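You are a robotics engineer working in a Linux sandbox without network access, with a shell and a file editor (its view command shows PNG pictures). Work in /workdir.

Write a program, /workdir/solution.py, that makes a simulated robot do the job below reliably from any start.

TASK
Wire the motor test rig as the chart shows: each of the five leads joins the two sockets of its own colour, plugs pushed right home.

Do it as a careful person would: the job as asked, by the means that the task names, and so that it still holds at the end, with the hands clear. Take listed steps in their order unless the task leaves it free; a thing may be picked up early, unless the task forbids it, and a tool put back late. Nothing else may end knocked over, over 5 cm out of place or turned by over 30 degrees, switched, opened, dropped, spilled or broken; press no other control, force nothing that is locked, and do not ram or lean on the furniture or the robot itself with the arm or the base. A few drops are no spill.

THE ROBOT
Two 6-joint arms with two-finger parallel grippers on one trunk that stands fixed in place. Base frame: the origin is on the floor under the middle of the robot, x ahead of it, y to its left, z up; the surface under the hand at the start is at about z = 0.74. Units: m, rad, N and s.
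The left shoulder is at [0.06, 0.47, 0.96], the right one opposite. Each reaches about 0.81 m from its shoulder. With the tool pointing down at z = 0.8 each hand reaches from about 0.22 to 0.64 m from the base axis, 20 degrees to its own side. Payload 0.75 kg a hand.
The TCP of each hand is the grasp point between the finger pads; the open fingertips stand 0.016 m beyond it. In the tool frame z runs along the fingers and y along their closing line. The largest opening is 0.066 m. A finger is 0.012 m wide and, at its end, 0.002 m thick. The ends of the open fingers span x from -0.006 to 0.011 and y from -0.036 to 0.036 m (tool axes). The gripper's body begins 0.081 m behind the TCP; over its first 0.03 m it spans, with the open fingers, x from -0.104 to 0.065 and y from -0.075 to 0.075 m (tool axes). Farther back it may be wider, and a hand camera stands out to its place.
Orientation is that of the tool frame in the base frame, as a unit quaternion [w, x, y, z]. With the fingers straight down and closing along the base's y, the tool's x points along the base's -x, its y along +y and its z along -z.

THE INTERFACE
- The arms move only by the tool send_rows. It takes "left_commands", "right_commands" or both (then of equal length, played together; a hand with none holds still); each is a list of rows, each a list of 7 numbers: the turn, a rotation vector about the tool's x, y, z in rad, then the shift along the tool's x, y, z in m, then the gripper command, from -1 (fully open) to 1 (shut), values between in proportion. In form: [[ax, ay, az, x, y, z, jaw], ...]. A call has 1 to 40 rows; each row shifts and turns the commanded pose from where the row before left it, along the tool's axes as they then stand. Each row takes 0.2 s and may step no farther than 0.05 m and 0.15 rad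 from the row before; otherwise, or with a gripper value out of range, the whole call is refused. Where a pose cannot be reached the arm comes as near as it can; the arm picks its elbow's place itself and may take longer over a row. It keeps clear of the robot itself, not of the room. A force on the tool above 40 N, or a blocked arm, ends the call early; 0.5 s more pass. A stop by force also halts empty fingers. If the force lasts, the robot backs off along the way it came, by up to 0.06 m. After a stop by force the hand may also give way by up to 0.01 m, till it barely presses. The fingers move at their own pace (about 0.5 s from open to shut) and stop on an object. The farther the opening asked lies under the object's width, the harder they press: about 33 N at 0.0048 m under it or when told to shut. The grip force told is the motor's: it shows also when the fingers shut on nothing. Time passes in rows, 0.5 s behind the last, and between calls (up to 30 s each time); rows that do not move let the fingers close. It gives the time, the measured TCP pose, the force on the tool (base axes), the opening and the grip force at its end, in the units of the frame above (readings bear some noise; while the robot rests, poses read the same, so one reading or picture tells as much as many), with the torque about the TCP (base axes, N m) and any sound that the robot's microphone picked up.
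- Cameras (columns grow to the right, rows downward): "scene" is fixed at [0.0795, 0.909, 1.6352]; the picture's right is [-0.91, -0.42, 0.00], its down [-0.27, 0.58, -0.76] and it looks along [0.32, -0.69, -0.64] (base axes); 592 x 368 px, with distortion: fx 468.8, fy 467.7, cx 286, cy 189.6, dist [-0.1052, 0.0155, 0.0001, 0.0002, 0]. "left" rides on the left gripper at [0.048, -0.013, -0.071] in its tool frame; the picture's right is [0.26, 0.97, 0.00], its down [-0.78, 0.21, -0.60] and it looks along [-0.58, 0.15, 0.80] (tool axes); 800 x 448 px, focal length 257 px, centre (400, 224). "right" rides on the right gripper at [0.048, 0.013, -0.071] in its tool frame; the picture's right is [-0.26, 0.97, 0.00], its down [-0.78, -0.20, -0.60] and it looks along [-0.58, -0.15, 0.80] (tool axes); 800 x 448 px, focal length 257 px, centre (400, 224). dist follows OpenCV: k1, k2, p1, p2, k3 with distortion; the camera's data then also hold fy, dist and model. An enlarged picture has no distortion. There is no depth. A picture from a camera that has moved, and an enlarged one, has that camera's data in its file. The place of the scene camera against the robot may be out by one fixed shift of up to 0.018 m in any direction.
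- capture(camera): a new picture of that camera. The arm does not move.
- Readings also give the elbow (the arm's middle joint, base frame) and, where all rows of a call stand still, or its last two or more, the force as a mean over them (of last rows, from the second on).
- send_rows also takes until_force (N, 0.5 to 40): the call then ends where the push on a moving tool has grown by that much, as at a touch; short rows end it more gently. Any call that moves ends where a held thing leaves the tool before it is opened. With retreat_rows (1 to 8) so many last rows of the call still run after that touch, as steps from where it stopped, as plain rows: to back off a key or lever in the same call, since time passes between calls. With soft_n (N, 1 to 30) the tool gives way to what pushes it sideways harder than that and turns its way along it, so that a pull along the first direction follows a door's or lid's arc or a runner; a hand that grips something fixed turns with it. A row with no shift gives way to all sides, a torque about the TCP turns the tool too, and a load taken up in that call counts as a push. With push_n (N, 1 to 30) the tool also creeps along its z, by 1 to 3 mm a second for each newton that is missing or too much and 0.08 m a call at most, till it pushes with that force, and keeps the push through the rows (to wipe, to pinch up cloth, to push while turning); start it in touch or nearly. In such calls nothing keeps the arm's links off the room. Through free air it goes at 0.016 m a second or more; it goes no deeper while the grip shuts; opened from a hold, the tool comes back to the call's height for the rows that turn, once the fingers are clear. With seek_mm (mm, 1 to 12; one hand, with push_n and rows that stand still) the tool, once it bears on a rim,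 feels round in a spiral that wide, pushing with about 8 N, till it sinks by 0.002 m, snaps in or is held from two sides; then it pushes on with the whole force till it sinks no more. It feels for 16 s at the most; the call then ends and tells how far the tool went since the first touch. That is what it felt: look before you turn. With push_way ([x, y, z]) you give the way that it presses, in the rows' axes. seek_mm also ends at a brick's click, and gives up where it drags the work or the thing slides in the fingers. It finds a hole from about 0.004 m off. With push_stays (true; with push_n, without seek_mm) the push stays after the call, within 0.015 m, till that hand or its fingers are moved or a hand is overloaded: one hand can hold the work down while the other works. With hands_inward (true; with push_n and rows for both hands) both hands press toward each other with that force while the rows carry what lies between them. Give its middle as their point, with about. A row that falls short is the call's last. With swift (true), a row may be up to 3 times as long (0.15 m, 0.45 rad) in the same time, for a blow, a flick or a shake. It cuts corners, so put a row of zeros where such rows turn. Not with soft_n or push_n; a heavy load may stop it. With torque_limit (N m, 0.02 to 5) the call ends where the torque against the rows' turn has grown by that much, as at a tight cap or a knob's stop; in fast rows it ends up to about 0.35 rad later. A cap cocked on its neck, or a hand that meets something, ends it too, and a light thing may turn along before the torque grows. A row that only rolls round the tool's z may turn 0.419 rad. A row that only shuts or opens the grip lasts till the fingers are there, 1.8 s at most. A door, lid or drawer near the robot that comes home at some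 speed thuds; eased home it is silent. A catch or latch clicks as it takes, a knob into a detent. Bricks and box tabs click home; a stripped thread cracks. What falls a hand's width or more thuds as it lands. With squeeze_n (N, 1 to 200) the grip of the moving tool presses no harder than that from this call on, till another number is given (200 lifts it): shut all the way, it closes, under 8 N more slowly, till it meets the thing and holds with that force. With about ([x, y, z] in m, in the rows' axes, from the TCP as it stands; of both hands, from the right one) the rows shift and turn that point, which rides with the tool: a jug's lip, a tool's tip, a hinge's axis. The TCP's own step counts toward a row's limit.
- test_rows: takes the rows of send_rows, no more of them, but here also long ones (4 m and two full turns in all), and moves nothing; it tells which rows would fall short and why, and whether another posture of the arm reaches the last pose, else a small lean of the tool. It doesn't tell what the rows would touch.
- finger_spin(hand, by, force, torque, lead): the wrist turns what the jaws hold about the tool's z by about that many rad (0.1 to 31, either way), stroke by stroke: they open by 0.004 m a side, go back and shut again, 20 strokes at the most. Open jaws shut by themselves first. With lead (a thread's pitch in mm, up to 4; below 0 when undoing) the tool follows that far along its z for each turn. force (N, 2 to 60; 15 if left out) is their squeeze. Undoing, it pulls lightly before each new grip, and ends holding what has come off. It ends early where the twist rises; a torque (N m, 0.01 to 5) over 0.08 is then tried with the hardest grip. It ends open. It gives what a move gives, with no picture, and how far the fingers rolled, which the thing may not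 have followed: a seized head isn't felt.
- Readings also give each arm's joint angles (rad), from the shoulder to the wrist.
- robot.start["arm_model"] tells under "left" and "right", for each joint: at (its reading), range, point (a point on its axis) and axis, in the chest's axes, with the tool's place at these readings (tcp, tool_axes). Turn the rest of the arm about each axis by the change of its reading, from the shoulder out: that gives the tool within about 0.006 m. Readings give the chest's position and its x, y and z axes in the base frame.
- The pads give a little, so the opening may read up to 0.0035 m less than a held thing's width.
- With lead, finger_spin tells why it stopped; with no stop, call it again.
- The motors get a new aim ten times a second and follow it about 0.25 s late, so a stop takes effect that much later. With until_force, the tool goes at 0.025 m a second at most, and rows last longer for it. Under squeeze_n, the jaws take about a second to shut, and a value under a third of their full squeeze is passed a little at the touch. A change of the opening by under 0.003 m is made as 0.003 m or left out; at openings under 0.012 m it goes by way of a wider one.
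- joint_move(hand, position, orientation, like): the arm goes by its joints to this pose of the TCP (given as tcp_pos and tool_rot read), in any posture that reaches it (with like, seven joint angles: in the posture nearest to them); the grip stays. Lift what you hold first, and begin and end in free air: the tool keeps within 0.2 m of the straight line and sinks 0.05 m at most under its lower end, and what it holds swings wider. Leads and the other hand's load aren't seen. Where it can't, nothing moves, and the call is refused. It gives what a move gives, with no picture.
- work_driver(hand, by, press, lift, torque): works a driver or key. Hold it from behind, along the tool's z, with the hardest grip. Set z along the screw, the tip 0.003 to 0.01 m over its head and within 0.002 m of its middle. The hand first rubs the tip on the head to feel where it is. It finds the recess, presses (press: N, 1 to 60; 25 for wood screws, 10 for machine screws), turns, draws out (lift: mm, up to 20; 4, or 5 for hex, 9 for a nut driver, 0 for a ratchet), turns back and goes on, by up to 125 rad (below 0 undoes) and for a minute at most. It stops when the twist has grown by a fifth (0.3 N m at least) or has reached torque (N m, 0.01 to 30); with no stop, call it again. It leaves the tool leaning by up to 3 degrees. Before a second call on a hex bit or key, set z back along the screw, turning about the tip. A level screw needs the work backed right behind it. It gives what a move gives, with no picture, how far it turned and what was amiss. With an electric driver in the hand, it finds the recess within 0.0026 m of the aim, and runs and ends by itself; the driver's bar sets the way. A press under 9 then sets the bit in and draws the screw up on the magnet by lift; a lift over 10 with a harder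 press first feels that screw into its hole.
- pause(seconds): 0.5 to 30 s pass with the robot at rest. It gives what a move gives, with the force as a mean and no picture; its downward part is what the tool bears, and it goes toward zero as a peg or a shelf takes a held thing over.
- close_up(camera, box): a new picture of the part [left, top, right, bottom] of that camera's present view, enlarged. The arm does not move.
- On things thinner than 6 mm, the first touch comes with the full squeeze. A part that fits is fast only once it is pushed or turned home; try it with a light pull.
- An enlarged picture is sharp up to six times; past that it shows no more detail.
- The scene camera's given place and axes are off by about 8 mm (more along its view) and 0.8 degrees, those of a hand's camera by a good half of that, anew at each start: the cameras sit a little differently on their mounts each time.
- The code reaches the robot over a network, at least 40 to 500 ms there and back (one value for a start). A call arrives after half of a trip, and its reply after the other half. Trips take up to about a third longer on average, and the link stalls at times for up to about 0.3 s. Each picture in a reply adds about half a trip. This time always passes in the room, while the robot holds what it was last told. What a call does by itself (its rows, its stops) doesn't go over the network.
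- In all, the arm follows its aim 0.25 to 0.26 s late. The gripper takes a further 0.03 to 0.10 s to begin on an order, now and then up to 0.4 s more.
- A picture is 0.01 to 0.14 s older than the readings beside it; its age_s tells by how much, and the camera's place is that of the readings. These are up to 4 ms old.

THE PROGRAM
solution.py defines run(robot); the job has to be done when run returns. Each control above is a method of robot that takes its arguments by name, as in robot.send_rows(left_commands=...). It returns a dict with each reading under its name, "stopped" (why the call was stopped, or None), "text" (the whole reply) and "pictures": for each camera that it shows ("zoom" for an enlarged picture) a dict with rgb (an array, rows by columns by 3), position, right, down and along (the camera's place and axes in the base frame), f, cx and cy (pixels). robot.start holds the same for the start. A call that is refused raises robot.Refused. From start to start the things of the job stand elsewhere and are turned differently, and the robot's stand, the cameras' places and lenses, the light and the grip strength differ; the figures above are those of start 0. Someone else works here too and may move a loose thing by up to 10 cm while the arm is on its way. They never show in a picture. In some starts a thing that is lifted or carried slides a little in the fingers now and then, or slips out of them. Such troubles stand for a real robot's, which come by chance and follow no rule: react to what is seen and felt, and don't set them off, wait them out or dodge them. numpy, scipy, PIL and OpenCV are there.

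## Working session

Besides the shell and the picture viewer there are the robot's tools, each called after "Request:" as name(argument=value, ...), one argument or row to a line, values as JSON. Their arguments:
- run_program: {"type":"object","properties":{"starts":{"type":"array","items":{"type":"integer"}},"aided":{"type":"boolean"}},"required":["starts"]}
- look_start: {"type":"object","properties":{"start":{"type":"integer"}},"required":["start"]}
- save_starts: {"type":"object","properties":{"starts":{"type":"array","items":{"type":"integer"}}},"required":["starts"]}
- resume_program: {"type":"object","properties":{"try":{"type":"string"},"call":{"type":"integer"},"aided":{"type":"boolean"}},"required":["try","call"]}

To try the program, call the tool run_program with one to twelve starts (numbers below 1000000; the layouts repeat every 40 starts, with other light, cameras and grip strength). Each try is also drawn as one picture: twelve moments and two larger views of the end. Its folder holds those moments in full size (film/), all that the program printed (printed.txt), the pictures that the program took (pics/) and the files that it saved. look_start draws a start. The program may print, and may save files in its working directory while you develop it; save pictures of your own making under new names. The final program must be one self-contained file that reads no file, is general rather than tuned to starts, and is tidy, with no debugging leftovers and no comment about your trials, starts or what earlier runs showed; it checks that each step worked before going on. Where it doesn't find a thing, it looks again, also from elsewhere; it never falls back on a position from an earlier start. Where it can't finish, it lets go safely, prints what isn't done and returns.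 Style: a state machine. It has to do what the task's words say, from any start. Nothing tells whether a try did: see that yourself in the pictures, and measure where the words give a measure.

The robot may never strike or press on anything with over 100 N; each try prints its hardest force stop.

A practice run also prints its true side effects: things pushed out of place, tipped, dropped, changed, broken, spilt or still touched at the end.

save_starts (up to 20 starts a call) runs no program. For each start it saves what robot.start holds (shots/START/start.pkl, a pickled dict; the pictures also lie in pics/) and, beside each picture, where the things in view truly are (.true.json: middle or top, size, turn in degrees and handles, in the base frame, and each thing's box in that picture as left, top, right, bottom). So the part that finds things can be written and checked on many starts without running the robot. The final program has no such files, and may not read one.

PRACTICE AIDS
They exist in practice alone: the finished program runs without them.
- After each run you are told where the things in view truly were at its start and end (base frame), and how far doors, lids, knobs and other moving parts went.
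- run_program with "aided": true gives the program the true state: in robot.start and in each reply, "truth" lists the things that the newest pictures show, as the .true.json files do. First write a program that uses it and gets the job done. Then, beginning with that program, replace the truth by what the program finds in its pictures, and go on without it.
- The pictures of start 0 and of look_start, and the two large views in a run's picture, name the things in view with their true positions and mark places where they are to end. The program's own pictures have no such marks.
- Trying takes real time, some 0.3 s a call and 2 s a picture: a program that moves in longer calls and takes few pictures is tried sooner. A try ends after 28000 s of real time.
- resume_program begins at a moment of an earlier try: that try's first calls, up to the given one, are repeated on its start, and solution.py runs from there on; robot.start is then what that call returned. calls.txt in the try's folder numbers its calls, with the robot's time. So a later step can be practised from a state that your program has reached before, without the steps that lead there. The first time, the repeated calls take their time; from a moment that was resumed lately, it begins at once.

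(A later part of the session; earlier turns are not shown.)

Request:
run_program(
  starts=[6000,6003,6004,6006,6009,6010,6012,6015,6016,6018,6021,6023],
)

```text
start 6000: the program ran to its end; ended at 803 s after 506 calls; force stops 0; side effects: none; picture: runs/038_start6000/film.png
truly, at the start (base frame, m): blue lead middle [0.299, 0.099, 0.742]; blue plug middle [0.285, 0.267, 0.745], turned 6.0 degrees; blue plug middle [0.314, -0.07, 0.745], turned 5.0 degrees; red lead middle [0.344, 0.046, 0.742]; red plug middle [0.325, 0.214, 0.745], turned -180.0 degrees; red plug middle [0.363, -0.122, 0.745], turned -10.0 degrees; green lead middle [0.431, -0.106, 0.742]; green plug middle [0.422, 0.063, 0.745], turned -177.0 degrees; green plug middle [0.44, -0.274, 0.745], turned 4.0 degrees; black lead middle [0.453, 0.155, 0.742]; black plug middle [0.4, 0.315, 0.745], turned -162.0 degrees; black plug middle [0.508, -0.005, 0.745], turned 20.0 degrees; yellow lead middle [0.435, 0.052, 0.742]; yellow plug middle [0.404, 0.218, 0.745], turned -171.0 degrees; yellow plug middle [0.466, -0.114, 0.745], turned 47.0 degrees; wiring chart middle [0.747, -0.028, 0.873], turned -89.0 degrees
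truly, at the end (base frame, m): blue lead middle [0.476, -0.063, 0.775]; blue plug middle [0.534, 0.065, 0.778], turned -90.0 degrees; blue plug middle [0.534, -0.186, 0.778], turned 88.0 degrees; red lead middle [0.45, 0.189, 0.765]; red plug middle [0.534, 0.271, 0.778], turned 89.0 degrees; red plug middle [0.534, 0.106, 0.778], turned 93.0 degrees; green lead middle [0.448, -0.08, 0.759]; green plug middle [0.534, -0.017, 0.778], turned 90.0 degrees; green plug middle [0.534, -0.145, 0.778], turned 101.0 degrees; black lead middle [0.445, 0.188, 0.761]; black plug middle [0.534, 0.23, 0.778], turned 178.0 degrees; black plug middle [0.534, 0.147, 0.778], turned 92.0 degrees; yellow lead middle [0.448, -0.044, 0.764]; yellow plug middle [0.534, 0.024, 0.778], turned 90.0 degrees; yellow plug middle [0.534, -0.104, 0.778], turned -90.0 degrees; clutch nut middle [0.36, -0.52, 0.746], turned -90.0 degrees

start 6003: the program ran to its end; ended at 865 s after 531 calls; force stops 0; side effects: none; picture: runs/038_start6003/film.png
truly, at the start (base frame, m): blue lead middle [0.271, -0.007, 0.742]; blue plug middle [0.293, 0.161, 0.745], turned -7.0 degrees; blue plug middle [0.25, -0.174, 0.745], turned -72.0 degrees; red lead middle [0.331, 0.078, 0.742]; red plug middle [0.342, 0.247, 0.745], turned 170.0 degrees; red plug middle [0.32, -0.091, 0.745], turned -2.0 degrees; green lead middle [0.483, -0.149, 0.742]; green plug middle [0.485, 0.02, 0.745], turned 180.0 degrees; green plug middle [0.482, -0.318, 0.745], turned 1.0 degrees; black lead middle [0.414, 0.098, 0.742]; black plug middle [0.432, 0.266, 0.745], turned 176.0 degrees; black plug middle [0.398, -0.07, 0.745], turned -1.0 degrees; yellow lead middle [0.424, -0.067, 0.743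]; yellow plug middle [0.404, 0.101, 0.746], turned -71.0 degrees; yellow plug middle [0.438, -0.237, 0.745], turned 13.0 degrees; wiring chart middle [0.695, -0.017, 0.873], turned -89.0 degrees
truly, at the end (base frame, m): blue lead middle [0.425, -0.112, 0.775]; blue plug middle [0.484, 0.015, 0.778], turned -89.0 degrees; blue plug middle [0.484, -0.236, 0.778], turned -90.0 degrees; red lead middle [0.4, 0.138, 0.765]; red plug middle [0.484, 0.221, 0.778], turned 90.0 degrees; red plug middle [0.484, 0.056, 0.778], turned 94.0 degrees; green lead middle [0.399, -0.126, 0.76]; green plug middle [0.484, -0.067, 0.778], turned -90.0 degrees; green plug middle [0.484, -0.195, 0.778], turned -90.0 degrees; black lead middle [0.395, 0.137, 0.761]; black plug middle [0.484, 0.18, 0.778], turned -86.0 degrees; black plug middle [0.484, 0.097, 0.778], turned 92.0 degrees; yellow lead middle [0.396, -0.088, 0.763]; yellow plug middle [0.484, -0.026, 0.778], turned -91.0 degrees; yellow plug middle [0.484, -0.154, 0.778], turned 92.0 degrees; clutch nut middle [0.31, -0.57, 0.746], turned -90.0 degrees

start 6004: the program ran to its end; ended at 1490 s after 732 calls; force stops 0; side effects: none; picture: runs/038_start6004/film.png
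truly, at the start (base frame, m): blue lead middle [0.226, 0.111, 0.745]; blue plug middle [0.247, 0.277, 0.746], turned 179.0 degrees; blue plug middle [0.222, -0.057, 0.746], turned 5.0 degrees; red lead middle [0.236, -0.014, 0.743]; red plug middle [0.264, 0.143, 0.746], turned -109.0 degrees; red plug middle [0.253, -0.18, 0.745], turned -172.0 degrees; green lead middle [0.32, 0.129, 0.742]; green plug middle [0.328, 0.298, 0.745], turned 178.0 degrees; green plug middle [0.314, -0.04, 0.745], turned -1.0 degrees; black lead middle [0.388, 0.1, 0.742]; black plug middle [0.368, 0.268, 0.745], turned -177.0 degrees; black plug middle [0.409, -0.068, 0.745], turned 9.0 degrees; yellow lead middle [0.386, -0.029, 0.744]; yellow plug middle [0.416, 0.137, 0.746], turned -125.0 degrees; yellow plug middle [0.369, -0.197, 0.745], turned -2.0 degrees; wiring chart middle [0.645, 0.04, 0.873], turned -90.0 degrees
truly, at the end (base frame, m): blue lead middle [0.377, -0.059, 0.776]; blue plug middle [0.434, 0.065, 0.778], turned -89.0 degrees; blue plug middle [0.434, -0.186, 0.778], turned -91.0 degrees; red lead middle [0.35, 0.182, 0.768]; red plug middle [0.434, 0.27, 0.778], turned 90.0 degrees; red plug middle [0.434, 0.106, 0.778], turned -95.0 degrees; green lead middle [0.346, -0.08, 0.764]; green plug middle [0.434, -0.017, 0.778], turned 90.0 degrees; green plug middle [0.434, -0.145, 0.778], turned 90.0 degrees; black lead middle [0.347, 0.179, 0.764]; black plug middle [0.434, 0.23, 0.778], turned 90.0 degrees; black plug middle [0.434, 0.147, 0.778], turned 90.0 degrees; yellow lead middle [0.347, -0.043, 0.761]; yellow plug middle [0.434, 0.024, 0.778], turned -87.0 degrees; yellow plug middle [0.434, -0.104, 0.778], turned -130.0 degrees; clutch nut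 middle [0.26, -0.52, 0.746], turned -90.0 degrees

start 6006: the program ran to its end; ended at 915 s after 543 calls; force stops 0; side effects: none; picture: runs/038_start6006/film.png
truly, at the start (base frame, m): blue lead middle [0.267, -0.185, 0.742]; blue plug middle [0.276, -0.016, 0.745], turned -3.0 degrees; blue plug middle [0.258, -0.353, 0.745], turned -3.0 degrees; red lead middle [0.319, -0.165, 0.742]; red plug middle [0.308, 0.003, 0.745], turned 178.0 degrees; red plug middle [0.331, -0.334, 0.745], turned 6.0 degrees; green lead middle [0.439, -0.233, 0.743]; green plug middle [0.476, -0.068, 0.746], turned -40.0 degrees; green plug middle [0.403, -0.398, 0.745], turned 168.0 degrees; black lead middle [0.421, -0.041, 0.742]; black plug middle [0.464, 0.122, 0.745], turned 165.0 degrees; black plug middle [0.38, -0.205, 0.745], turned -14.0 degrees; yellow lead middle [0.467, -0.154, 0.742]; yellow plug middle [0.459, 0.014, 0.745], turned -179.0 degrees; yellow plug middle [0.476, -0.323, 0.745], turned 5.0 degrees
truly, at the end (base frame, m): blue lead middle [0.426, -0.212, 0.777]; blue plug middle [0.484, -0.085, 0.778], turned -89.0 degrees; blue plug middle [0.484, -0.336, 0.778], turned 83.0 degrees; red lead middle [0.4, 0.039, 0.765]; red plug middle [0.484, 0.121, 0.778], turned -105.0 degrees; red plug middle [0.484, -0.044, 0.778], turned -92.0 degrees; green lead middle [0.397, -0.228, 0.76]; green plug middle [0.484, -0.167, 0.778], turned 90.0 degrees; green plug middle [0.484, -0.295, 0.778], turned 90.0 degrees; black lead middle [0.395, 0.035, 0.761]; black plug middle [0.484, 0.08, 0.778], turned -90.0 degrees; black plug middle [0.484, -0.003, 0.778], turned -89.0 degrees; yellow lead middle [0.399, -0.197, 0.766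]; yellow plug middle [0.484, -0.126, 0.778], turned 90.0 degrees; yellow plug middle [0.484, -0.254, 0.778], turned 90.0 degrees; scrap tray middle [0.45, -0.575, 0.751], turned -90.0 degrees

start 6009: the program ran to its end; ended at 867 s after 560 calls; force stops 0; side effects: none; picture: runs/038_start6009/film.png
truly, at the start (base frame, m): blue lead middle [0.253, -0.02, 0.742]; blue plug middle [0.239, 0.149, 0.745], turned 5.0 degrees; blue plug middle [0.267, -0.188, 0.745], turned 5.0 degrees; red lead middle [0.428, -0.202, 0.742]; red plug middle [0.457, -0.035, 0.745], turned 164.0 degrees; red plug middle [0.399, -0.368, 0.745], turned -8.0 degrees; green lead middle [0.332, -0.154, 0.743]; green plug middle [0.351, 0.014, 0.746], turned -29.0 degrees; green plug middle [0.315, -0.322, 0.745], turned 175.0 degrees; black lead middle [0.355, -0.08, 0.742]; black plug middle [0.331, 0.087, 0.745], turned -174.0 degrees; black plug middle [0.381, -0.247, 0.745], turned 9.0 degrees; yellow lead middle [0.401, -0.038, 0.742]; yellow plug middle [0.381, 0.13, 0.745], turned -175.0 degrees; yellow plug middle [0.422, -0.205, 0.745], turned 8.0 degrees; scrap tray middle [0.45, -0.575, 0.751], turned -90.0 degrees
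truly, at the end (base frame, m): blue lead middle [0.427, -0.213, 0.775]; blue plug middle [0.484, -0.085, 0.778], turned 151.0 degrees; blue plug middle [0.484, -0.336, 0.778], turned 90.0 degrees; red lead middle [0.4, 0.038, 0.766]; red plug middle [0.484, 0.121, 0.778], turned 90.0 degrees; red plug middle [0.484, -0.044, 0.778], turned 90.0 degrees; green lead middle [0.397, -0.228, 0.762]; green plug middle [0.484, -0.167, 0.778], turned -92.0 degrees; green plug middle [0.484, -0.295, 0.778], turned 91.0 degrees; black lead middle [0.395, 0.038, 0.76]; black plug middle [0.484, 0.08, 0.778], turned -89.0 degrees; black plug middle [0.484, -0.003, 0.778], turned -89.0 degrees; yellow lead middle [0.398, -0.19, 0.759]; yellow plug middle [0.484, -0.126, 0.778], turned -83.0 degrees; yellow plug middle [0.484, -0.254, 0.778], turned 91.0 degrees; scrap tray middle [0.45, -0.575, 0.751], turned -90.0 degrees

start 6010: the program ran to its end; ended at 1130 s after 591 calls; force stops 0; side effects: none; picture: runs/038_start6010/film.png
truly, at the start (base frame, m): blue lead middle [0.268, -0.114, 0.742]; blue plug middle [0.291, 0.053, 0.745], turned -7.0 degrees; blue plug middle [0.245, -0.282, 0.745], turned -8.0 degrees; red lead middle [0.453, -0.007, 0.742]; red plug middle [0.459, 0.162, 0.745], turned 96.0 degrees; red plug middle [0.445, -0.176, 0.745], turned 25.0 degrees; green lead middle [0.363, -0.115, 0.742]; green plug middle [0.36, 0.054, 0.745], turned -179.0 degrees; green plug middle [0.368, -0.284, 0.745], turned 3.0 degrees; black lead middle [0.391, 0.004, 0.742]; black plug middle [0.404, 0.173, 0.745], turned 175.0 degrees; black plug middle [0.378, -0.164, 0.745], turned -4.0 degrees; yellow lead middle [0.428, -0.106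, 0.742]; yellow plug middle [0.439, 0.062, 0.745], turned 173.0 degrees; yellow plug middle [0.419, -0.275, 0.745], turned 0.0 degrees; wiring chart middle [0.697, -0.13, 0.873], turned -90.0 degrees
truly, at the end (base frame, m): blue lead middle [0.426, -0.163, 0.775]; blue plug middle [0.484, -0.035, 0.778], turned 92.0 degrees; blue plug middle [0.484, -0.286, 0.778], turned -91.0 degrees; red lead middle [0.401, 0.094, 0.765]; red plug middle [0.484, 0.171, 0.778], turned -119.0 degrees; red plug middle [0.484, 0.006, 0.778], turned -91.0 degrees; green lead middle [0.397, -0.181, 0.761]; green plug middle [0.484, -0.117, 0.778], turned 96.0 degrees; green plug middle [0.484, -0.245, 0.778], turned 92.0 degrees; black lead middle [0.395, 0.082, 0.761]; black plug middle [0.484, 0.13, 0.778], turned -66.0 degrees; black plug middle [0.484, 0.047, 0.778], turned 90.0 degrees; yellow lead middle [0.398, -0.14, 0.759]; yellow plug middle [0.484, -0.076, 0.778], turned 88.0 degrees; yellow plug middle [0.484, -0.204, 0.778], turned -141.0 degrees; scrap tray middle [0.45, -0.525, 0.751], turned -90.0 degrees

start 6012: the program ran to its end; ended at 1344 s after 675 calls; force stops 0; side effects: none; picture: runs/038_start6012/film.png
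truly, at the start (base frame, m): blue lead middle [0.302, 0.027, 0.744]; blue plug middle [0.377, 0.175, 0.746], turned -45.0 degrees; blue plug middle [0.277, -0.137, 0.745], turned 180.0 degrees; red lead middle [0.349, 0.225, 0.742]; red plug middle [0.369, 0.393, 0.745], turned 174.0 degrees; red plug middle [0.33, 0.057, 0.745], turned 29.0 degrees; green lead middle [0.31, 0.115, 0.742]; green plug middle [0.277, 0.281, 0.745], turned -167.0 degrees; green plug middle [0.345, -0.05, 0.745], turned 11.0 degrees; black lead middle [0.375, 0.091, 0.742]; black plug middle [0.357, 0.259, 0.745], turned -169.0 degrees; black plug middle [0.396, -0.077, 0.745], turned -22.0 degrees; yellow lead middle [0.434, 0.051, 0.742]; yellow plug middle [0.428, 0.219, 0.745], turned -180.0 degrees; yellow plug middle [0.442, -0.119, 0.745], turned 3.0 degrees; scrap tray middle [0.45, -0.375, 0.751], turned -90.0 degrees
truly, at the end (base frame, m): blue lead middle [0.446, -0.023, 0.778]; blue plug middle [0.484, 0.115, 0.778], turned -36.0 degrees; blue plug middle [0.484, -0.135, 0.778], turned -84.0 degrees; red lead middle [0.398, 0.241, 0.773]; red plug middle [0.484, 0.321, 0.778], turned 90.0 degrees; red plug middle [0.484, 0.156, 0.778], turned 91.0 degrees; green lead middle [0.408, -0.05, 0.785]; green plug middle [0.484, 0.033, 0.778], turned 90.0 degrees; green plug middle [0.484, -0.095, 0.778], turned 91.0 degrees; black lead middle [0.395, 0.242, 0.767]; black plug middle [0.484, 0.28, 0.778], turned 90.0 degrees; black plug middle [0.484, 0.197, 0.778], turned 90.0 degrees; yellow lead middle [0.422, -0.018, 0.775]; yellow plug middle [0.484, 0.074, 0.778], turned 86.0 degrees; yellow plug middle [0.484, -0.054, 0.778], turned -92.0 degrees; clutch nut middle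 [0.31, -0.47, 0.746], turned -90.0 degrees

start 6015: the program ran to its end; ended at 1356 s after 726 calls; force stops 2, the hardest at 40 N; side effects: none; picture: runs/038_start6015/film.png
truly, at the start (base frame, m): blue lead middle [0.374, -0.071, 0.742]; blue plug middle [0.329, 0.092, 0.745], turned 16.0 degrees; blue plug middle [0.419, -0.234, 0.745], turned 15.0 degrees; red lead middle [0.501, 0.154, 0.743]; red plug middle [0.456, 0.316, 0.745], turned -166.0 degrees; red plug middle [0.539, -0.01, 0.746], turned 8.0 degrees; green lead middle [0.387, 0.082, 0.742]; green plug middle [0.379, 0.251, 0.745], turned -177.0 degrees; green plug middle [0.396, -0.087, 0.745], turned 4.0 degrees; black lead middle [0.433, 0.028, 0.742]; black plug middle [0.431, 0.197, 0.745], turned 180.0 degrees; black plug middle [0.436, -0.141, 0.745], turned 2.0 degrees; yellow lead middle [0.51, 0.087, 0.743]; yellow plug middle [0.528, 0.253, 0.745], turned -179.0 degrees; yellow plug middle [0.473, -0.077, 0.745], turned -5.0 degrees
truly, at the end (base frame, m): blue lead middle [0.476, -0.063, 0.777]; blue plug middle [0.534, 0.065, 0.778], turned -88.0 degrees; blue plug middle [0.534, -0.186, 0.778], turned -94.0 degrees; red lead middle [0.452, 0.196, 0.764]; red plug middle [0.534, 0.271, 0.778], turned 90.0 degrees; red plug middle [0.534, 0.106, 0.778], turned 90.0 degrees; green lead middle [0.448, -0.08, 0.758]; green plug middle [0.534, -0.017, 0.778], turned 89.0 degrees; green plug middle [0.534, -0.145, 0.778], turned 93.0 degrees; black lead middle [0.464, 0.159, 0.759]; black plug middle [0.534, 0.229, 0.778], turned 91.0 degrees; black plug middle [0.534, 0.147, 0.778], turned -90.0 degrees; yellow lead middle [0.454, -0.067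, 0.767]; yellow plug middle [0.534, 0.024, 0.778], turned -91.0 degrees; yellow plug middle [0.534, -0.104, 0.778], turned -89.0 degrees; clutch nut middle [0.36, -0.52, 0.746], turned -90.0 degrees
lift: stopped in row 6 (right hand): the held thing left the tool; the commanded pose is now the measured one
carry: stopped in row 8 (right hand): the force on the tool passed its limit at 40 N (the readings are from after the stop); the commanded pose is now the measured one
recover: the arm fell short
push: stopped in row 2 (left hand): the force on the tool passed its limit at 40 N (the readings are from after the stop); the commanded pose is now the measured one

start 6016: the program ran to its end; ended at 801 s after 522 calls; force stops 1, the hardest at 40 N; side effects: none; picture: runs/038_start6016/film.png
truly, at the start (base frame, m): blue lead middle [0.328, 0.101, 0.743]; blue plug middle [0.312, 0.269, 0.745], turned -176.0 degrees; blue plug middle [0.316, -0.065, 0.745], turned -152.0 degrees; red lead middle [0.34, 0.007, 0.743]; red plug middle [0.306, 0.171, 0.746], turned 15.0 degrees; red plug middle [0.346, -0.16, 0.745], turned -175.0 degrees; green lead middle [0.512, -0.041, 0.742]; green plug middle [0.517, 0.128, 0.745], turned 179.0 degrees; green plug middle [0.51, -0.21, 0.745], turned -2.0 degrees; black lead middle [0.424, 0.118, 0.742]; black plug middle [0.409, 0.286, 0.745], turned -175.0 degrees; black plug middle [0.441, -0.05, 0.745], turned 6.0 degrees; yellow lead middle [0.506, 0.078, 0.744]; yellow plug middle [0.492, 0.246, 0.745], turned -177.0 degrees; yellow plug middle [0.529, -0.089, 0.745], turned -44.0 degrees; scrap tray middle [0.5, -0.425, 0.751], turned -90.0 degrees
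truly, at the end (base frame, m): blue lead middle [0.476, -0.063, 0.776]; blue plug middle [0.534, 0.065, 0.778], turned -90.0 degrees; blue plug middle [0.534, -0.186, 0.778], turned -90.0 degrees; red lead middle [0.45, 0.189, 0.767]; red plug middle [0.534, 0.271, 0.778], turned -90.0 degrees; red plug middle [0.534, 0.106, 0.778], turned 91.0 degrees; green lead middle [0.452, -0.072, 0.761]; green plug middle [0.534, -0.017, 0.778], turned 89.0 degrees; green plug middle [0.534, -0.145, 0.778], turned 90.0 degrees; black lead middle [0.445, 0.187, 0.762]; black plug middle [0.534, 0.23, 0.778], turned 90.0 degrees; black plug middle [0.534, 0.147, 0.778], turned 90.0 degrees; yellow lead middle [0.451, -0.037, 0.763]; yellow plug middle [0.534, 0.024, 0.778], turned -90.0 degrees; yellow plug middle [0.534, -0.104, 0.778], turned -90.0 degrees; clutch nut middle [0.36, -0.52, 0.746], turned -90.0 degrees
push: stopped in row 2 (left hand): the force on the tool passed its limit at 40 N (the readings are from after the stop); the commanded pose is now the measured one

start 6018: the program ran to its end; ended at 1040 s after 554 calls; force stops 0; side effects: none; picture: runs/038_start6018/film.png
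truly, at the start (base frame, m): blue lead middle [0.324, 0.004, 0.742]; blue plug middle [0.343, 0.172, 0.745], turned -6.0 degrees; blue plug middle [0.306, -0.164, 0.745], turned -6.0 degrees; red lead middle [0.411, 0.073, 0.742]; red plug middle [0.463, 0.234, 0.745], turned 145.0 degrees; red plug middle [0.377, -0.093, 0.745], turned 121.0 degrees; green lead middle [0.408, -0.141, 0.742]; green plug middle [0.407, 0.028, 0.745], turned 179.0 degrees; green plug middle [0.41, -0.31, 0.745], turned 2.0 degrees; black lead middle [0.461, -0.149, 0.742]; black plug middle [0.44, 0.018, 0.745], turned -173.0 degrees; black plug middle [0.484, -0.317, 0.745], turned 7.0 degrees; yellow lead middle [0.501, 0.016, 0.742]; yellow plug middle [0.521, 0.183, 0.745], turned 168.0 degrees; yellow plug middle [0.487, -0.153, 0.745], turned -4.0 degrees; scrap tray middle [0.5, -0.525, 0.751], turned -90.0 degrees
truly, at the end (base frame, m): blue lead middle [0.475, -0.162, 0.775]; blue plug middle [0.534, -0.035, 0.778], turned -90.0 degrees; blue plug middle [0.534, -0.286, 0.778], turned -90.0 degrees; red lead middle [0.449, 0.087, 0.766]; red plug middle [0.534, 0.171, 0.778], turned -85.0 degrees; red plug middle [0.534, 0.006, 0.778], turned 89.0 degrees; green lead middle [0.447, -0.18, 0.76]; green plug middle [0.534, -0.117, 0.778], turned 109.0 degrees; green plug middle [0.534, -0.245, 0.778], turned 91.0 degrees; black lead middle [0.446, 0.093, 0.761]; black plug middle [0.534, 0.13, 0.778], turned -79.0 degrees; black plug middle [0.534, 0.047, 0.778], turned 89.0 degrees; yellow lead middle [0.448, -0.137, 0.759]; yellow plug middle [0.534, -0.076, 0.778], turned 90.0 degrees; yellow plug middle [0.534, -0.204, 0.778], turned 93.0 degrees; clutch nut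 middle [0.36, -0.62, 0.746], turned -90.0 degrees

start 6021: the program ran to its end; ended at 1330 s after 728 calls; force stops 1, the hardest at 40 N; side effects: none; picture: runs/038_start6021/film.png
truly, at the start (base frame, m): blue lead middle [0.338, -0.198, 0.742]; blue plug middle [0.322, -0.031, 0.745], turned -8.0 degrees; blue plug middle [0.359, -0.364, 0.745], turned -8.0 degrees; red lead middle [0.345, -0.126, 0.744]; red plug middle [0.369, 0.041, 0.745], turned -160.0 degrees; red plug middle [0.327, -0.292, 0.745], turned -28.0 degrees; green lead middle [0.439, 0.015, 0.745]; green plug middle [0.494, 0.174, 0.745], turned 161.0 degrees; green plug middle [0.406, -0.151, 0.745], turned -10.0 degrees; black lead middle [0.474, 0.029, 0.742]; black plug middle [0.438, 0.193, 0.745], turned -167.0 degrees; black plug middle [0.511, -0.136, 0.745], turned 9.0 degrees; yellow lead middle [0.531, -0.125, 0.743]; yellow plug middle [0.514, 0.044, 0.745], turned 167.0 degrees; yellow plug middle [0.514, -0.294, 0.745], turned 11.0 degrees
truly, at the end (base frame, m): blue lead middle [0.485, -0.166, 0.775]; blue plug middle [0.534, -0.035, 0.778], turned 91.0 degrees; blue plug middle [0.534, -0.286, 0.778], turned 91.0 degrees; red lead middle [0.448, 0.089, 0.771]; red plug middle [0.534, 0.171, 0.778], turned -90.0 degrees; red plug middle [0.534, 0.006, 0.778], turned -90.0 degrees; green lead middle [0.481, -0.185, 0.777]; green plug middle [0.534, -0.245, 0.778], turned -90.0 degrees; green plug middle [0.534, -0.117, 0.778], turned 91.0 degrees; black lead middle [0.45, 0.06, 0.765]; black plug middle [0.534, 0.13, 0.778], turned -89.0 degrees; black plug middle [0.534, 0.047, 0.778], turned -89.0 degrees; yellow lead middle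 [0.445, -0.134, 0.758]; yellow plug middle [0.534, -0.076, 0.778], turned -89.0 degrees; yellow plug middle [0.534, -0.204, 0.778], turned 91.0 degrees; clutch nut middle [0.36, -0.62, 0.746], turned -90.0 degrees
push: stopped in row 6 (left hand): the force on the tool passed its limit at 40 N (the readings are from after the stop); the commanded pose is now the measured one
fetch: stopped in row 6 (right hand): the force on the tool changed by as much as was asked; the commanded pose now lies on the row's line, as far along as the tool got

start 6023: the program ran to its end; ended at 965 s after 568 calls; force stops 0; side effects: none; picture: runs/038_start6023/film.png
truly, at the start (base frame, m): blue lead middle [0.273, -0.097, 0.742]; blue plug middle [0.268, 0.072, 0.745], turned 2.0 degrees; blue plug middle [0.279, -0.266, 0.745], turned 2.0 degrees; red lead middle [0.45, 0.105, 0.742]; red plug middle [0.446, 0.274, 0.745], turned 175.0 degrees; red plug middle [0.453, -0.064, 0.745], turned 3.0 degrees; green lead middle [0.325, 0.051, 0.742]; green plug middle [0.299, 0.218, 0.745], turned -171.0 degrees; green plug middle [0.352, -0.115, 0.745], turned 10.0 degrees; black lead middle [0.398, 0.044, 0.742]; black plug middle [0.395, 0.213, 0.745], turned -180.0 degrees; black plug middle [0.403, -0.125, 0.745], turned 2.0 degrees; yellow lead middle [0.444, -0.109, 0.742]; yellow plug middle [0.436, 0.06, 0.745], turned 165.0 degrees; yellow plug middle [0.461, -0.278, 0.745], turned 19.0 degrees
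truly, at the end (base frame, m): blue lead middle [0.425, -0.111, 0.775]; blue plug middle [0.484, 0.014, 0.778], turned 93.0 degrees; blue plug middle [0.484, -0.236, 0.778], turned 108.0 degrees; red lead middle [0.427, 0.112, 0.76]; red plug middle [0.484, 0.221, 0.778], turned 103.0 degrees; red plug middle [0.484, 0.056, 0.778], turned 88.0 degrees; green lead middle [0.399, -0.128, 0.761]; green plug middle [0.484, -0.067, 0.778], turned -98.0 degrees; green plug middle [0.484, -0.195, 0.778], turned -110.0 degrees; black lead middle [0.395, 0.134, 0.761]; black plug middle [0.484, 0.18, 0.778], turned -42.0 degrees; black plug middle [0.484, 0.097, 0.778], turned -84.0 degrees; yellow lead middle [0.406, -0.096, 0.764]; yellow plug middle [0.484, -0.026, 0.778], turned 90.0 degrees; yellow plug middle [0.484, -0.154, 0.778], turned 90.0 degrees; clutch nut middle [0.31, -0.57, 0.746], turned -90.0 degrees
```

View /workdir/runs/038_start6015/film.png

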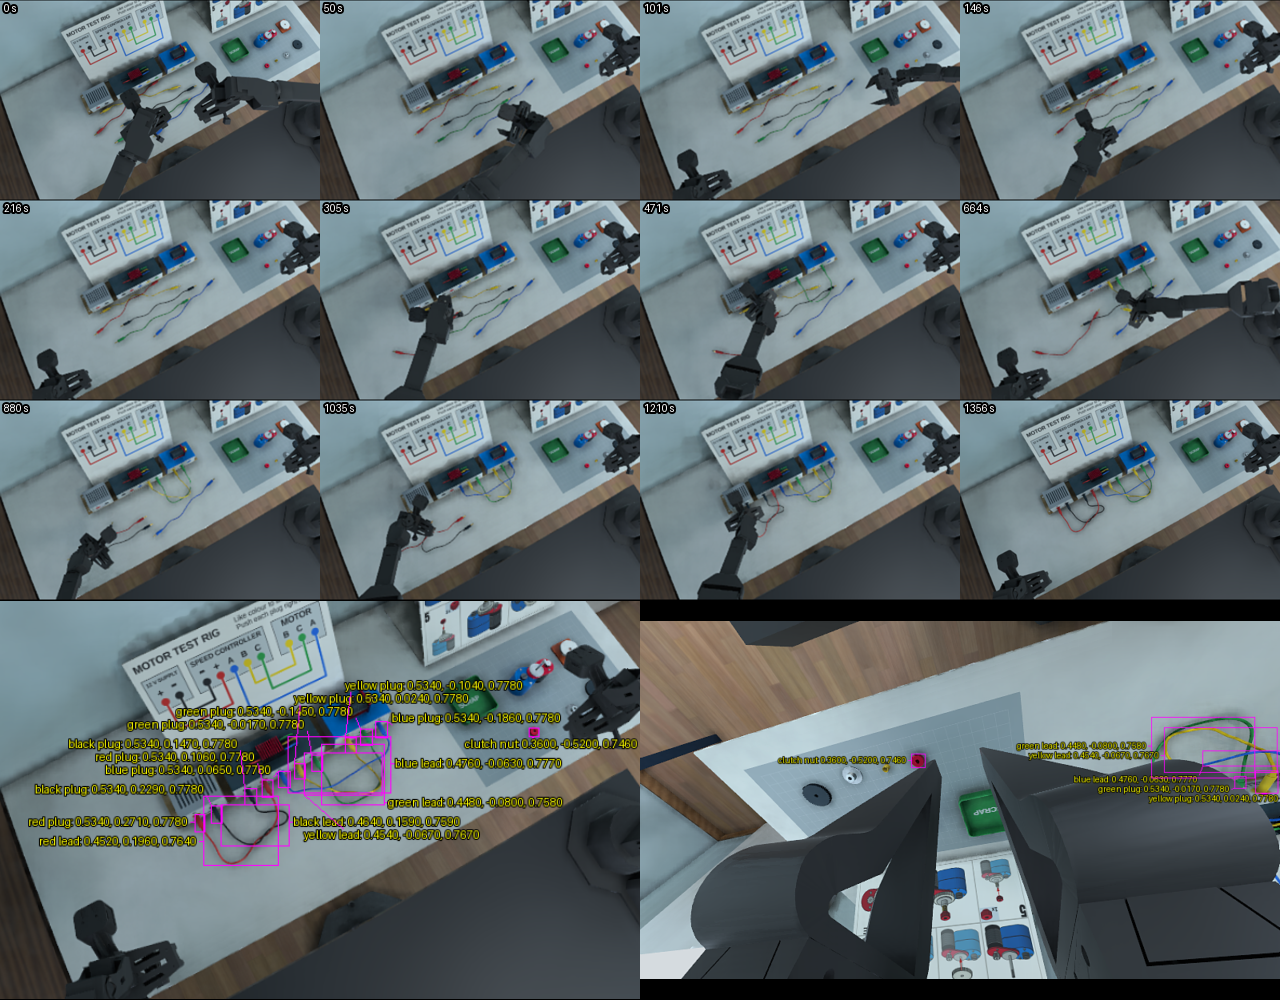

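```bash
cd /workdir && ls runs/038_start6015 && ls runs/038_start6015/pics | wc -l && grep -n -i "stop\|short\|reach" runs/038_start6015/calls.txt | cut -c1-400 | head -20; head -5 runs/038_start6015/calls.txt | cut -c1-300; cat tmp/mz.py | head -30
```

```text
calls.txt
film
film.png
pics
printed.txt
solution.py
384
1 4.2 s send_rows
2 7.2 s send_rows
3 7.4 s capture
4 14.7 s send_rows
5 14.9 s capture
import sys,glob,os,cv2,numpy as np,json
def mont(files,out,cols,scale):
    ims=[]
    for f in files:
        im=cv2.imread(f); im=(255*(im/255.)**0.8).astype(np.uint8)
        im=cv2.resize(im,(int(800*scale),int(448*scale)),interpolation=cv2.INTER_AREA)
        cv2.putText(im,f.split('/')[-3][-7:]+' '+os.path.basename(f)[:-4],(3,14),0,0.45,(255,0,255),1)
        ims.append(im)
    while len(ims)%cols: ims.append(0*ims[0])
    cv2.imwrite(out,np.vstack([np.hstack(ims[i:i+cols]) for i in range(0,len(ims),cols)]))
```

```bash
cd /workdir && grep -n "joint_move" runs/038_start6015/calls.txt; cat runs/038_start6015/printed.txt; ls runs/038_start6015/pics | sed -n 1,400p | grep png | tr '\n' ' '; ls runs/038_start6015/film
```

```text
274:274 581.6 s joint_move
295:295 622.2 s joint_move
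lift: stopped in row 6 (right hand): the held thing left the tool; the commanded pose is now the measured one
carry: stopped in row 8 (right hand): the force on the tool passed its limit at 40 N (the readings are from after the stop); the commanded pose is now the measured one
recover: the arm fell short
push: stopped in row 2 (left hand): the force on the tool passed its limit at 40 N (the readings are from after the stop); the commanded pose is now the measured one
000_left.png 000_right.png 000_scene.png 004_left.png 007_left.png 010_left.png 012_left.png 015_left.png 018_left.png 021_left.png 025_right.png 028_right.png 031_right.png 034_right.png 037_right.png 039_right.png 043_right.png 046_right.png 048_zoom.png 051_zoom.png 053_zoom.png 056_zoom.png 058_zoom.png 061_zoom.png 063_zoom.png 065_zoom.png 068_zoom.png 072_zoom.png 074_zoom.png 076_zoom.png 079_zoom.png 081_zoom.png 083_zoom.png 086_zoom.png 088_zoom.png 090_zoom.png 093_zoom.png 095_zoom.png 097_zoom.png 101_zoom.png 105_zoom.png 108_zoom.png 112_zoom.png 114_zoom.png 118_zoom.png 121_zoom.png 125_zoom.png 127_zoom.png 129_zoom.png 132_zoom.png 135_zoom.png 152_zoom.png 155_zoom.png 157_zoom.png 159_zoom.png 164_zoom.png 177_right.png 178_zoom.png 195_right.png 196_zoom.png 199_zoom.png 204_zoom.png 217_right.png 218_zoom.png 234_right.png 235_zoom.png 238_zoom.png 241_zoom.png 244_zoom.png 247_zoom.png 264_zoom.png 267_zoom.png 280_left.png 281_zoom.png 297_left.png 298_zoom.png 300_zoom.png 305_zoom.png 317_zoom.png 322_zoom.png 340_zoom.png 342_zoom.png 345_zoom.png 362_zoom.png 366_zoom.png 379_right.png 380_zoom.png 396_right.png 397_zoom.png 401_zoom.png 404_zoom.png 406_zoom.png 409_zoom.png 411_zoom.png 413_zoom.png 415_zoom.png 419_zoom.png 422_zoom.png 425_zoom.png 428_zoom.png 430_zoom.png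 433_zoom.png 436_zoom.png 440_zoom.png 442_zoom.png 444_zoom.png 447_zoom.png 450_zoom.png 467_zoom.png 470_zoom.png 473_zoom.png 485_right.png 486_zoom.png 503_right.png 504_zoom.png 507_zoom.png 509_zoom.png 512_zoom.png 525_left.png 526_zoom.png 540_left.png 541_zoom.png 557_left.png 558_zoom.png 560_zoom.png 564_zoom.png 576_left.png 577_zoom.png 592_left.png 593_zoom.png 595_zoom.png 598_zoom.png 611_left.png 612_zoom.png 626_left.png 627_zoom.png 629_zoom.png 632_zoom.png 645_left.png 646_zoom.png 661_left.png 662_zoom.png 664_zoom.png 666_zoom.png 669_zoom.png 682_left.png 683_zoom.png 698_left.png 699_zoom.png 701_zoom.png 703_left.png 704_zoom.png 706_left.png 707_zoom.png 709_left.png 710_zoom.png 712_left.png 713_zoom.png 715_left.png 716_zoom.png 718_left.png 719_zoom.png 735_left.png 736_zoom.png 738_left.png 739_zoom.png 742_right.png 743_zoom.png 745_right.png 746_zoom.png 748_right.png 749_zoom.png 752_left.png 753_zoom.png 755_left.png 756_zoom.png 758_left.png 759_zoom.png 761_left.png 762_zoom.png 764_left.png 765_zoom.png 767_left.png 768_zoom.png 770_left.png 771_zoom.png 775_right.png 776_zoom.png 778_right.png 779_zoom.png 781_right.png 782_zoom.png 00_0s.png
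01_50s.png
02_101s.png
03_146s.png
04_216s.png
05_305s.png
06_471s.png
07_664s.png
08_880s.png
09_1035s.png
10_1210s.png
11_1356s.png
```

```bash
cd /workdir && cat tmp/mz.py | tail -8; sed -n 228,300p runs/038_start6015/calls.txt | tr '\n' ';'; python3 - <<'E'
import sys
sys.path.insert(0,'tmp')
import cv2,numpy as np,os
fs=['238_zoom','241_zoom','244_zoom','247_zoom','264_zoom','267_zoom','280_left','281_zoom','297_left','298_zoom','300_zoom','305_zoom']
ims=[]
for f in fs:
    im=cv2.imread(f'runs/038_start6015/pics/{f}.png'); im=(255*(im/255.)**0.8).astype(np.uint8)
    im=cv2.resize(im,(520,291),interpolation=cv2.INTER_AREA); cv2.putText(im,f,(3,14),0,0.5,(255,0,255),1); ims.append(im)
cv2.imwrite('tmp/a.png',np.vstack([np.hstack(ims[i:i+3]) for i in range(0,12,3)]))
E
```

```text
    ims=[]
    for f in files:
        im=cv2.imread(f); im=(255*(im/255.)**0.8).astype(np.uint8)
        im=cv2.resize(im,(int(800*scale),int(448*scale)),interpolation=cv2.INTER_AREA)
        cv2.putText(im,f.split('/')[-3][-7:]+' '+os.path.basename(f)[:-4],(3,14),0,0.45,(255,0,255),1)
        ims.append(im)
    while len(ims)%cols: ims.append(0*ims[0])
    cv2.imwrite(out,np.vstack([np.hstack(ims[i:i+cols]) for i in range(0,len(ims),cols)]))
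228 505.9 s close_up;229 507.4 s send_rows;230 508.6 s send_rows;231 509.7 s send_rows;232 510.9 s send_rows;233 512.1 s send_rows;234 513.9 s send_rows;235 515.9 s send_rows;236 520.3 s send_rows;237 522.2 s send_rows;238 523.4 s send_rows;239 525.0 s send_rows;240 525.3 s capture;241 525.8 s close_up;242 527.4 s send_rows;243 528.6 s send_rows;244 529.8 s send_rows;245 531.0 s send_rows;246 532.1 s send_rows;247 533.4 s send_rows;248 534.5 s send_rows;249 535.7 s send_rows;250 536.9 s send_rows;251 538.1 s send_rows;252 541.1 s send_rows;253 542.2 s send_rows;254 543.6 s send_rows;255 545.4 s send_rows;256 547.8 s send_rows;257 548.1 s capture;258 548.6 s close_up;259 552.4 s send_rows;260 552.6 s close_up;261 557.7 s send_rows;262 563.1 s send_rows;263 564.5 s send_rows;264 564.8 s close_up;265 566.3 s send_rows;266 567.4 s send_rows;267 568.6 s send_rows;268 569.8 s send_rows;269 571.0 s send_rows;270 572.8 s send_rows;271 575.3 s send_rows;272 577.1 s send_rows;273 579.1 s send_rows;274 581.6 s joint_move;275 586.5 s send_rows;276 586.7 s close_up;277 591.9 s send_rows;278 597.1 s send_rows;279 598.5 s send_rows;280 598.7 s close_up;281 600.3 s send_rows;282 601.5 s send_rows;283 602.6 s send_rows;284 603.8 s send_rows;285 605.0 s send_rows;286 606.8 s send_rows;287 608.5 s send_rows;288 610.9 s send_rows;289 612.2 s send_rows;290 613.4 s send_rows;291 614.7 s send_rows;292 615.9 s send_rows;293 617.8 s send_rows;294 620.1 s send_rows;295 622.2 s joint_move;296 627.0 s send_rows;297 627.3 s close_up;298 631.4 s send_rows;299 631.7 s close_up;300 636.6 s send_rows;
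```

View /workdir/tmp/a.png

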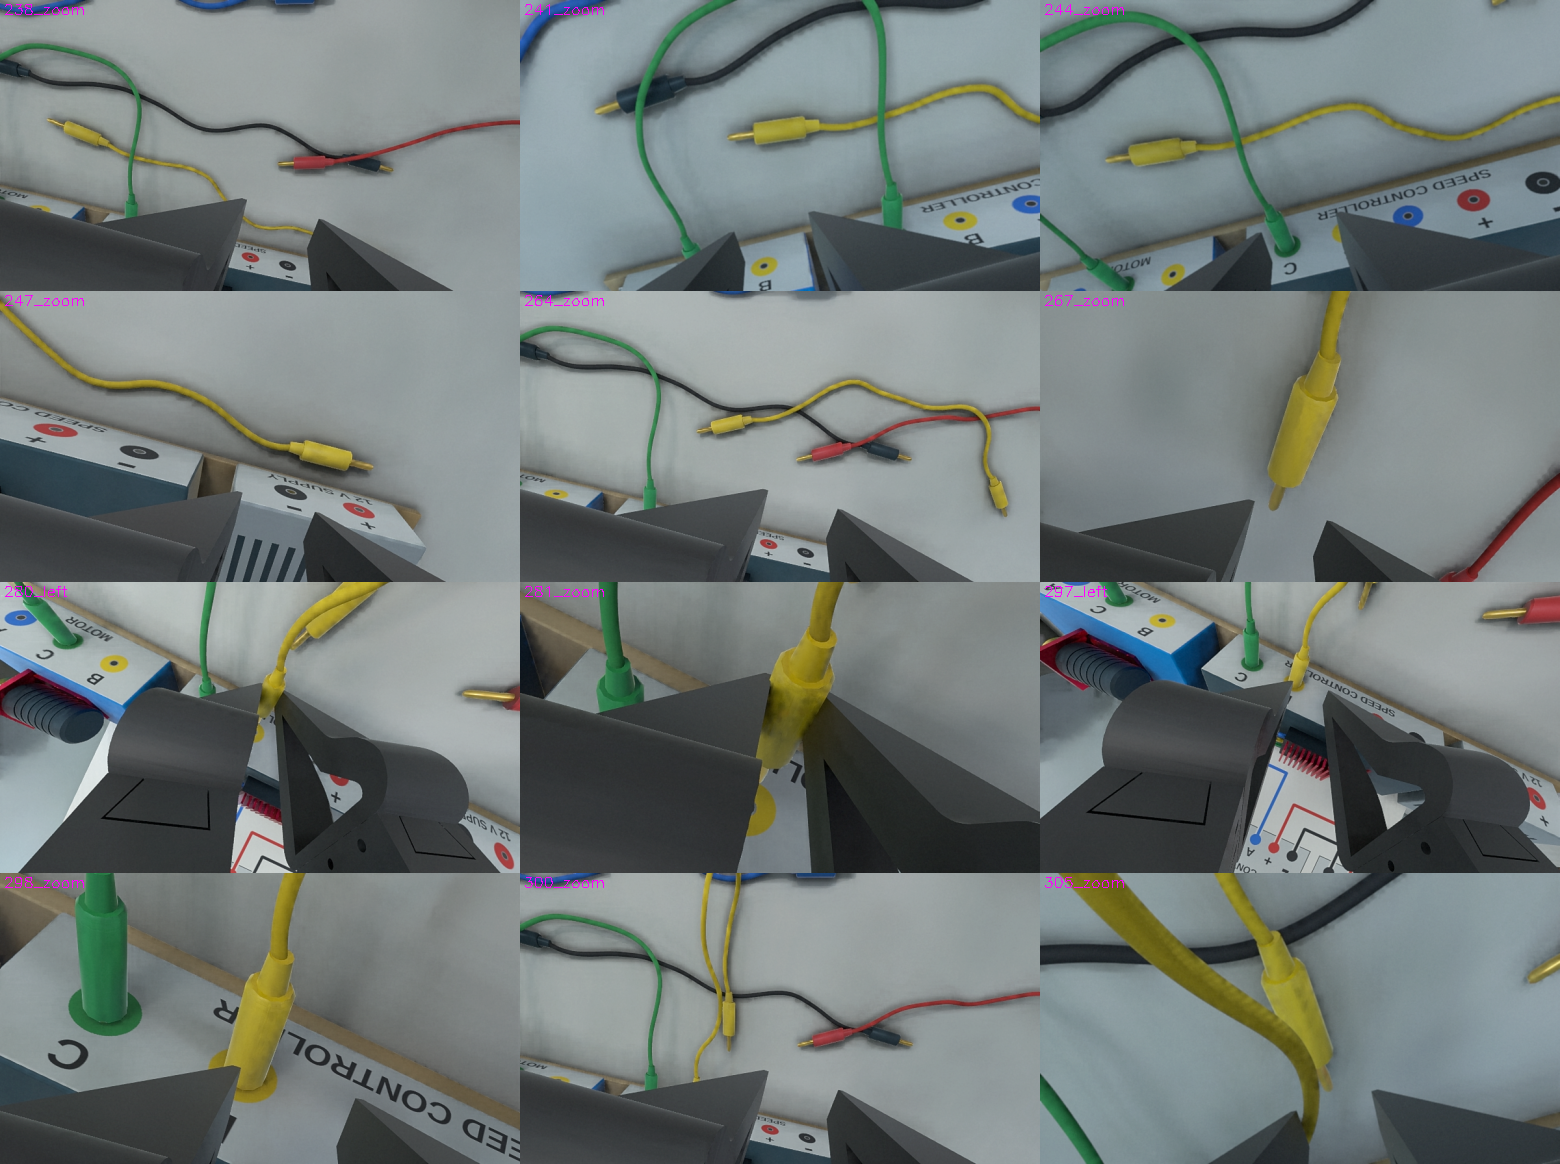

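```bash
cd /workdir && python3 - <<'E'
import cv2,numpy as np,os
fs=['305_zoom','317_zoom','322_zoom','340_zoom','342_zoom','345_zoom','362_zoom','366_zoom','379_right','380_zoom','396_right','397_zoom']
ims=[]
for f in fs:
    im=cv2.imread(f'runs/038_start6015/pics/{f}.png'); im=(255*(im/255.)**0.8).astype(np.uint8)
    im=cv2.resize(im,(520,291),interpolation=cv2.INTER_AREA); cv2.putText(im,f,(3,14),0,0.5,(255,0,255),1); ims.append(im)
cv2.imwrite('tmp/a.png',np.vstack([np.hstack(ims[i:i+3]) for i in range(0,12,3)]))
E
```

```text
(no output)
```

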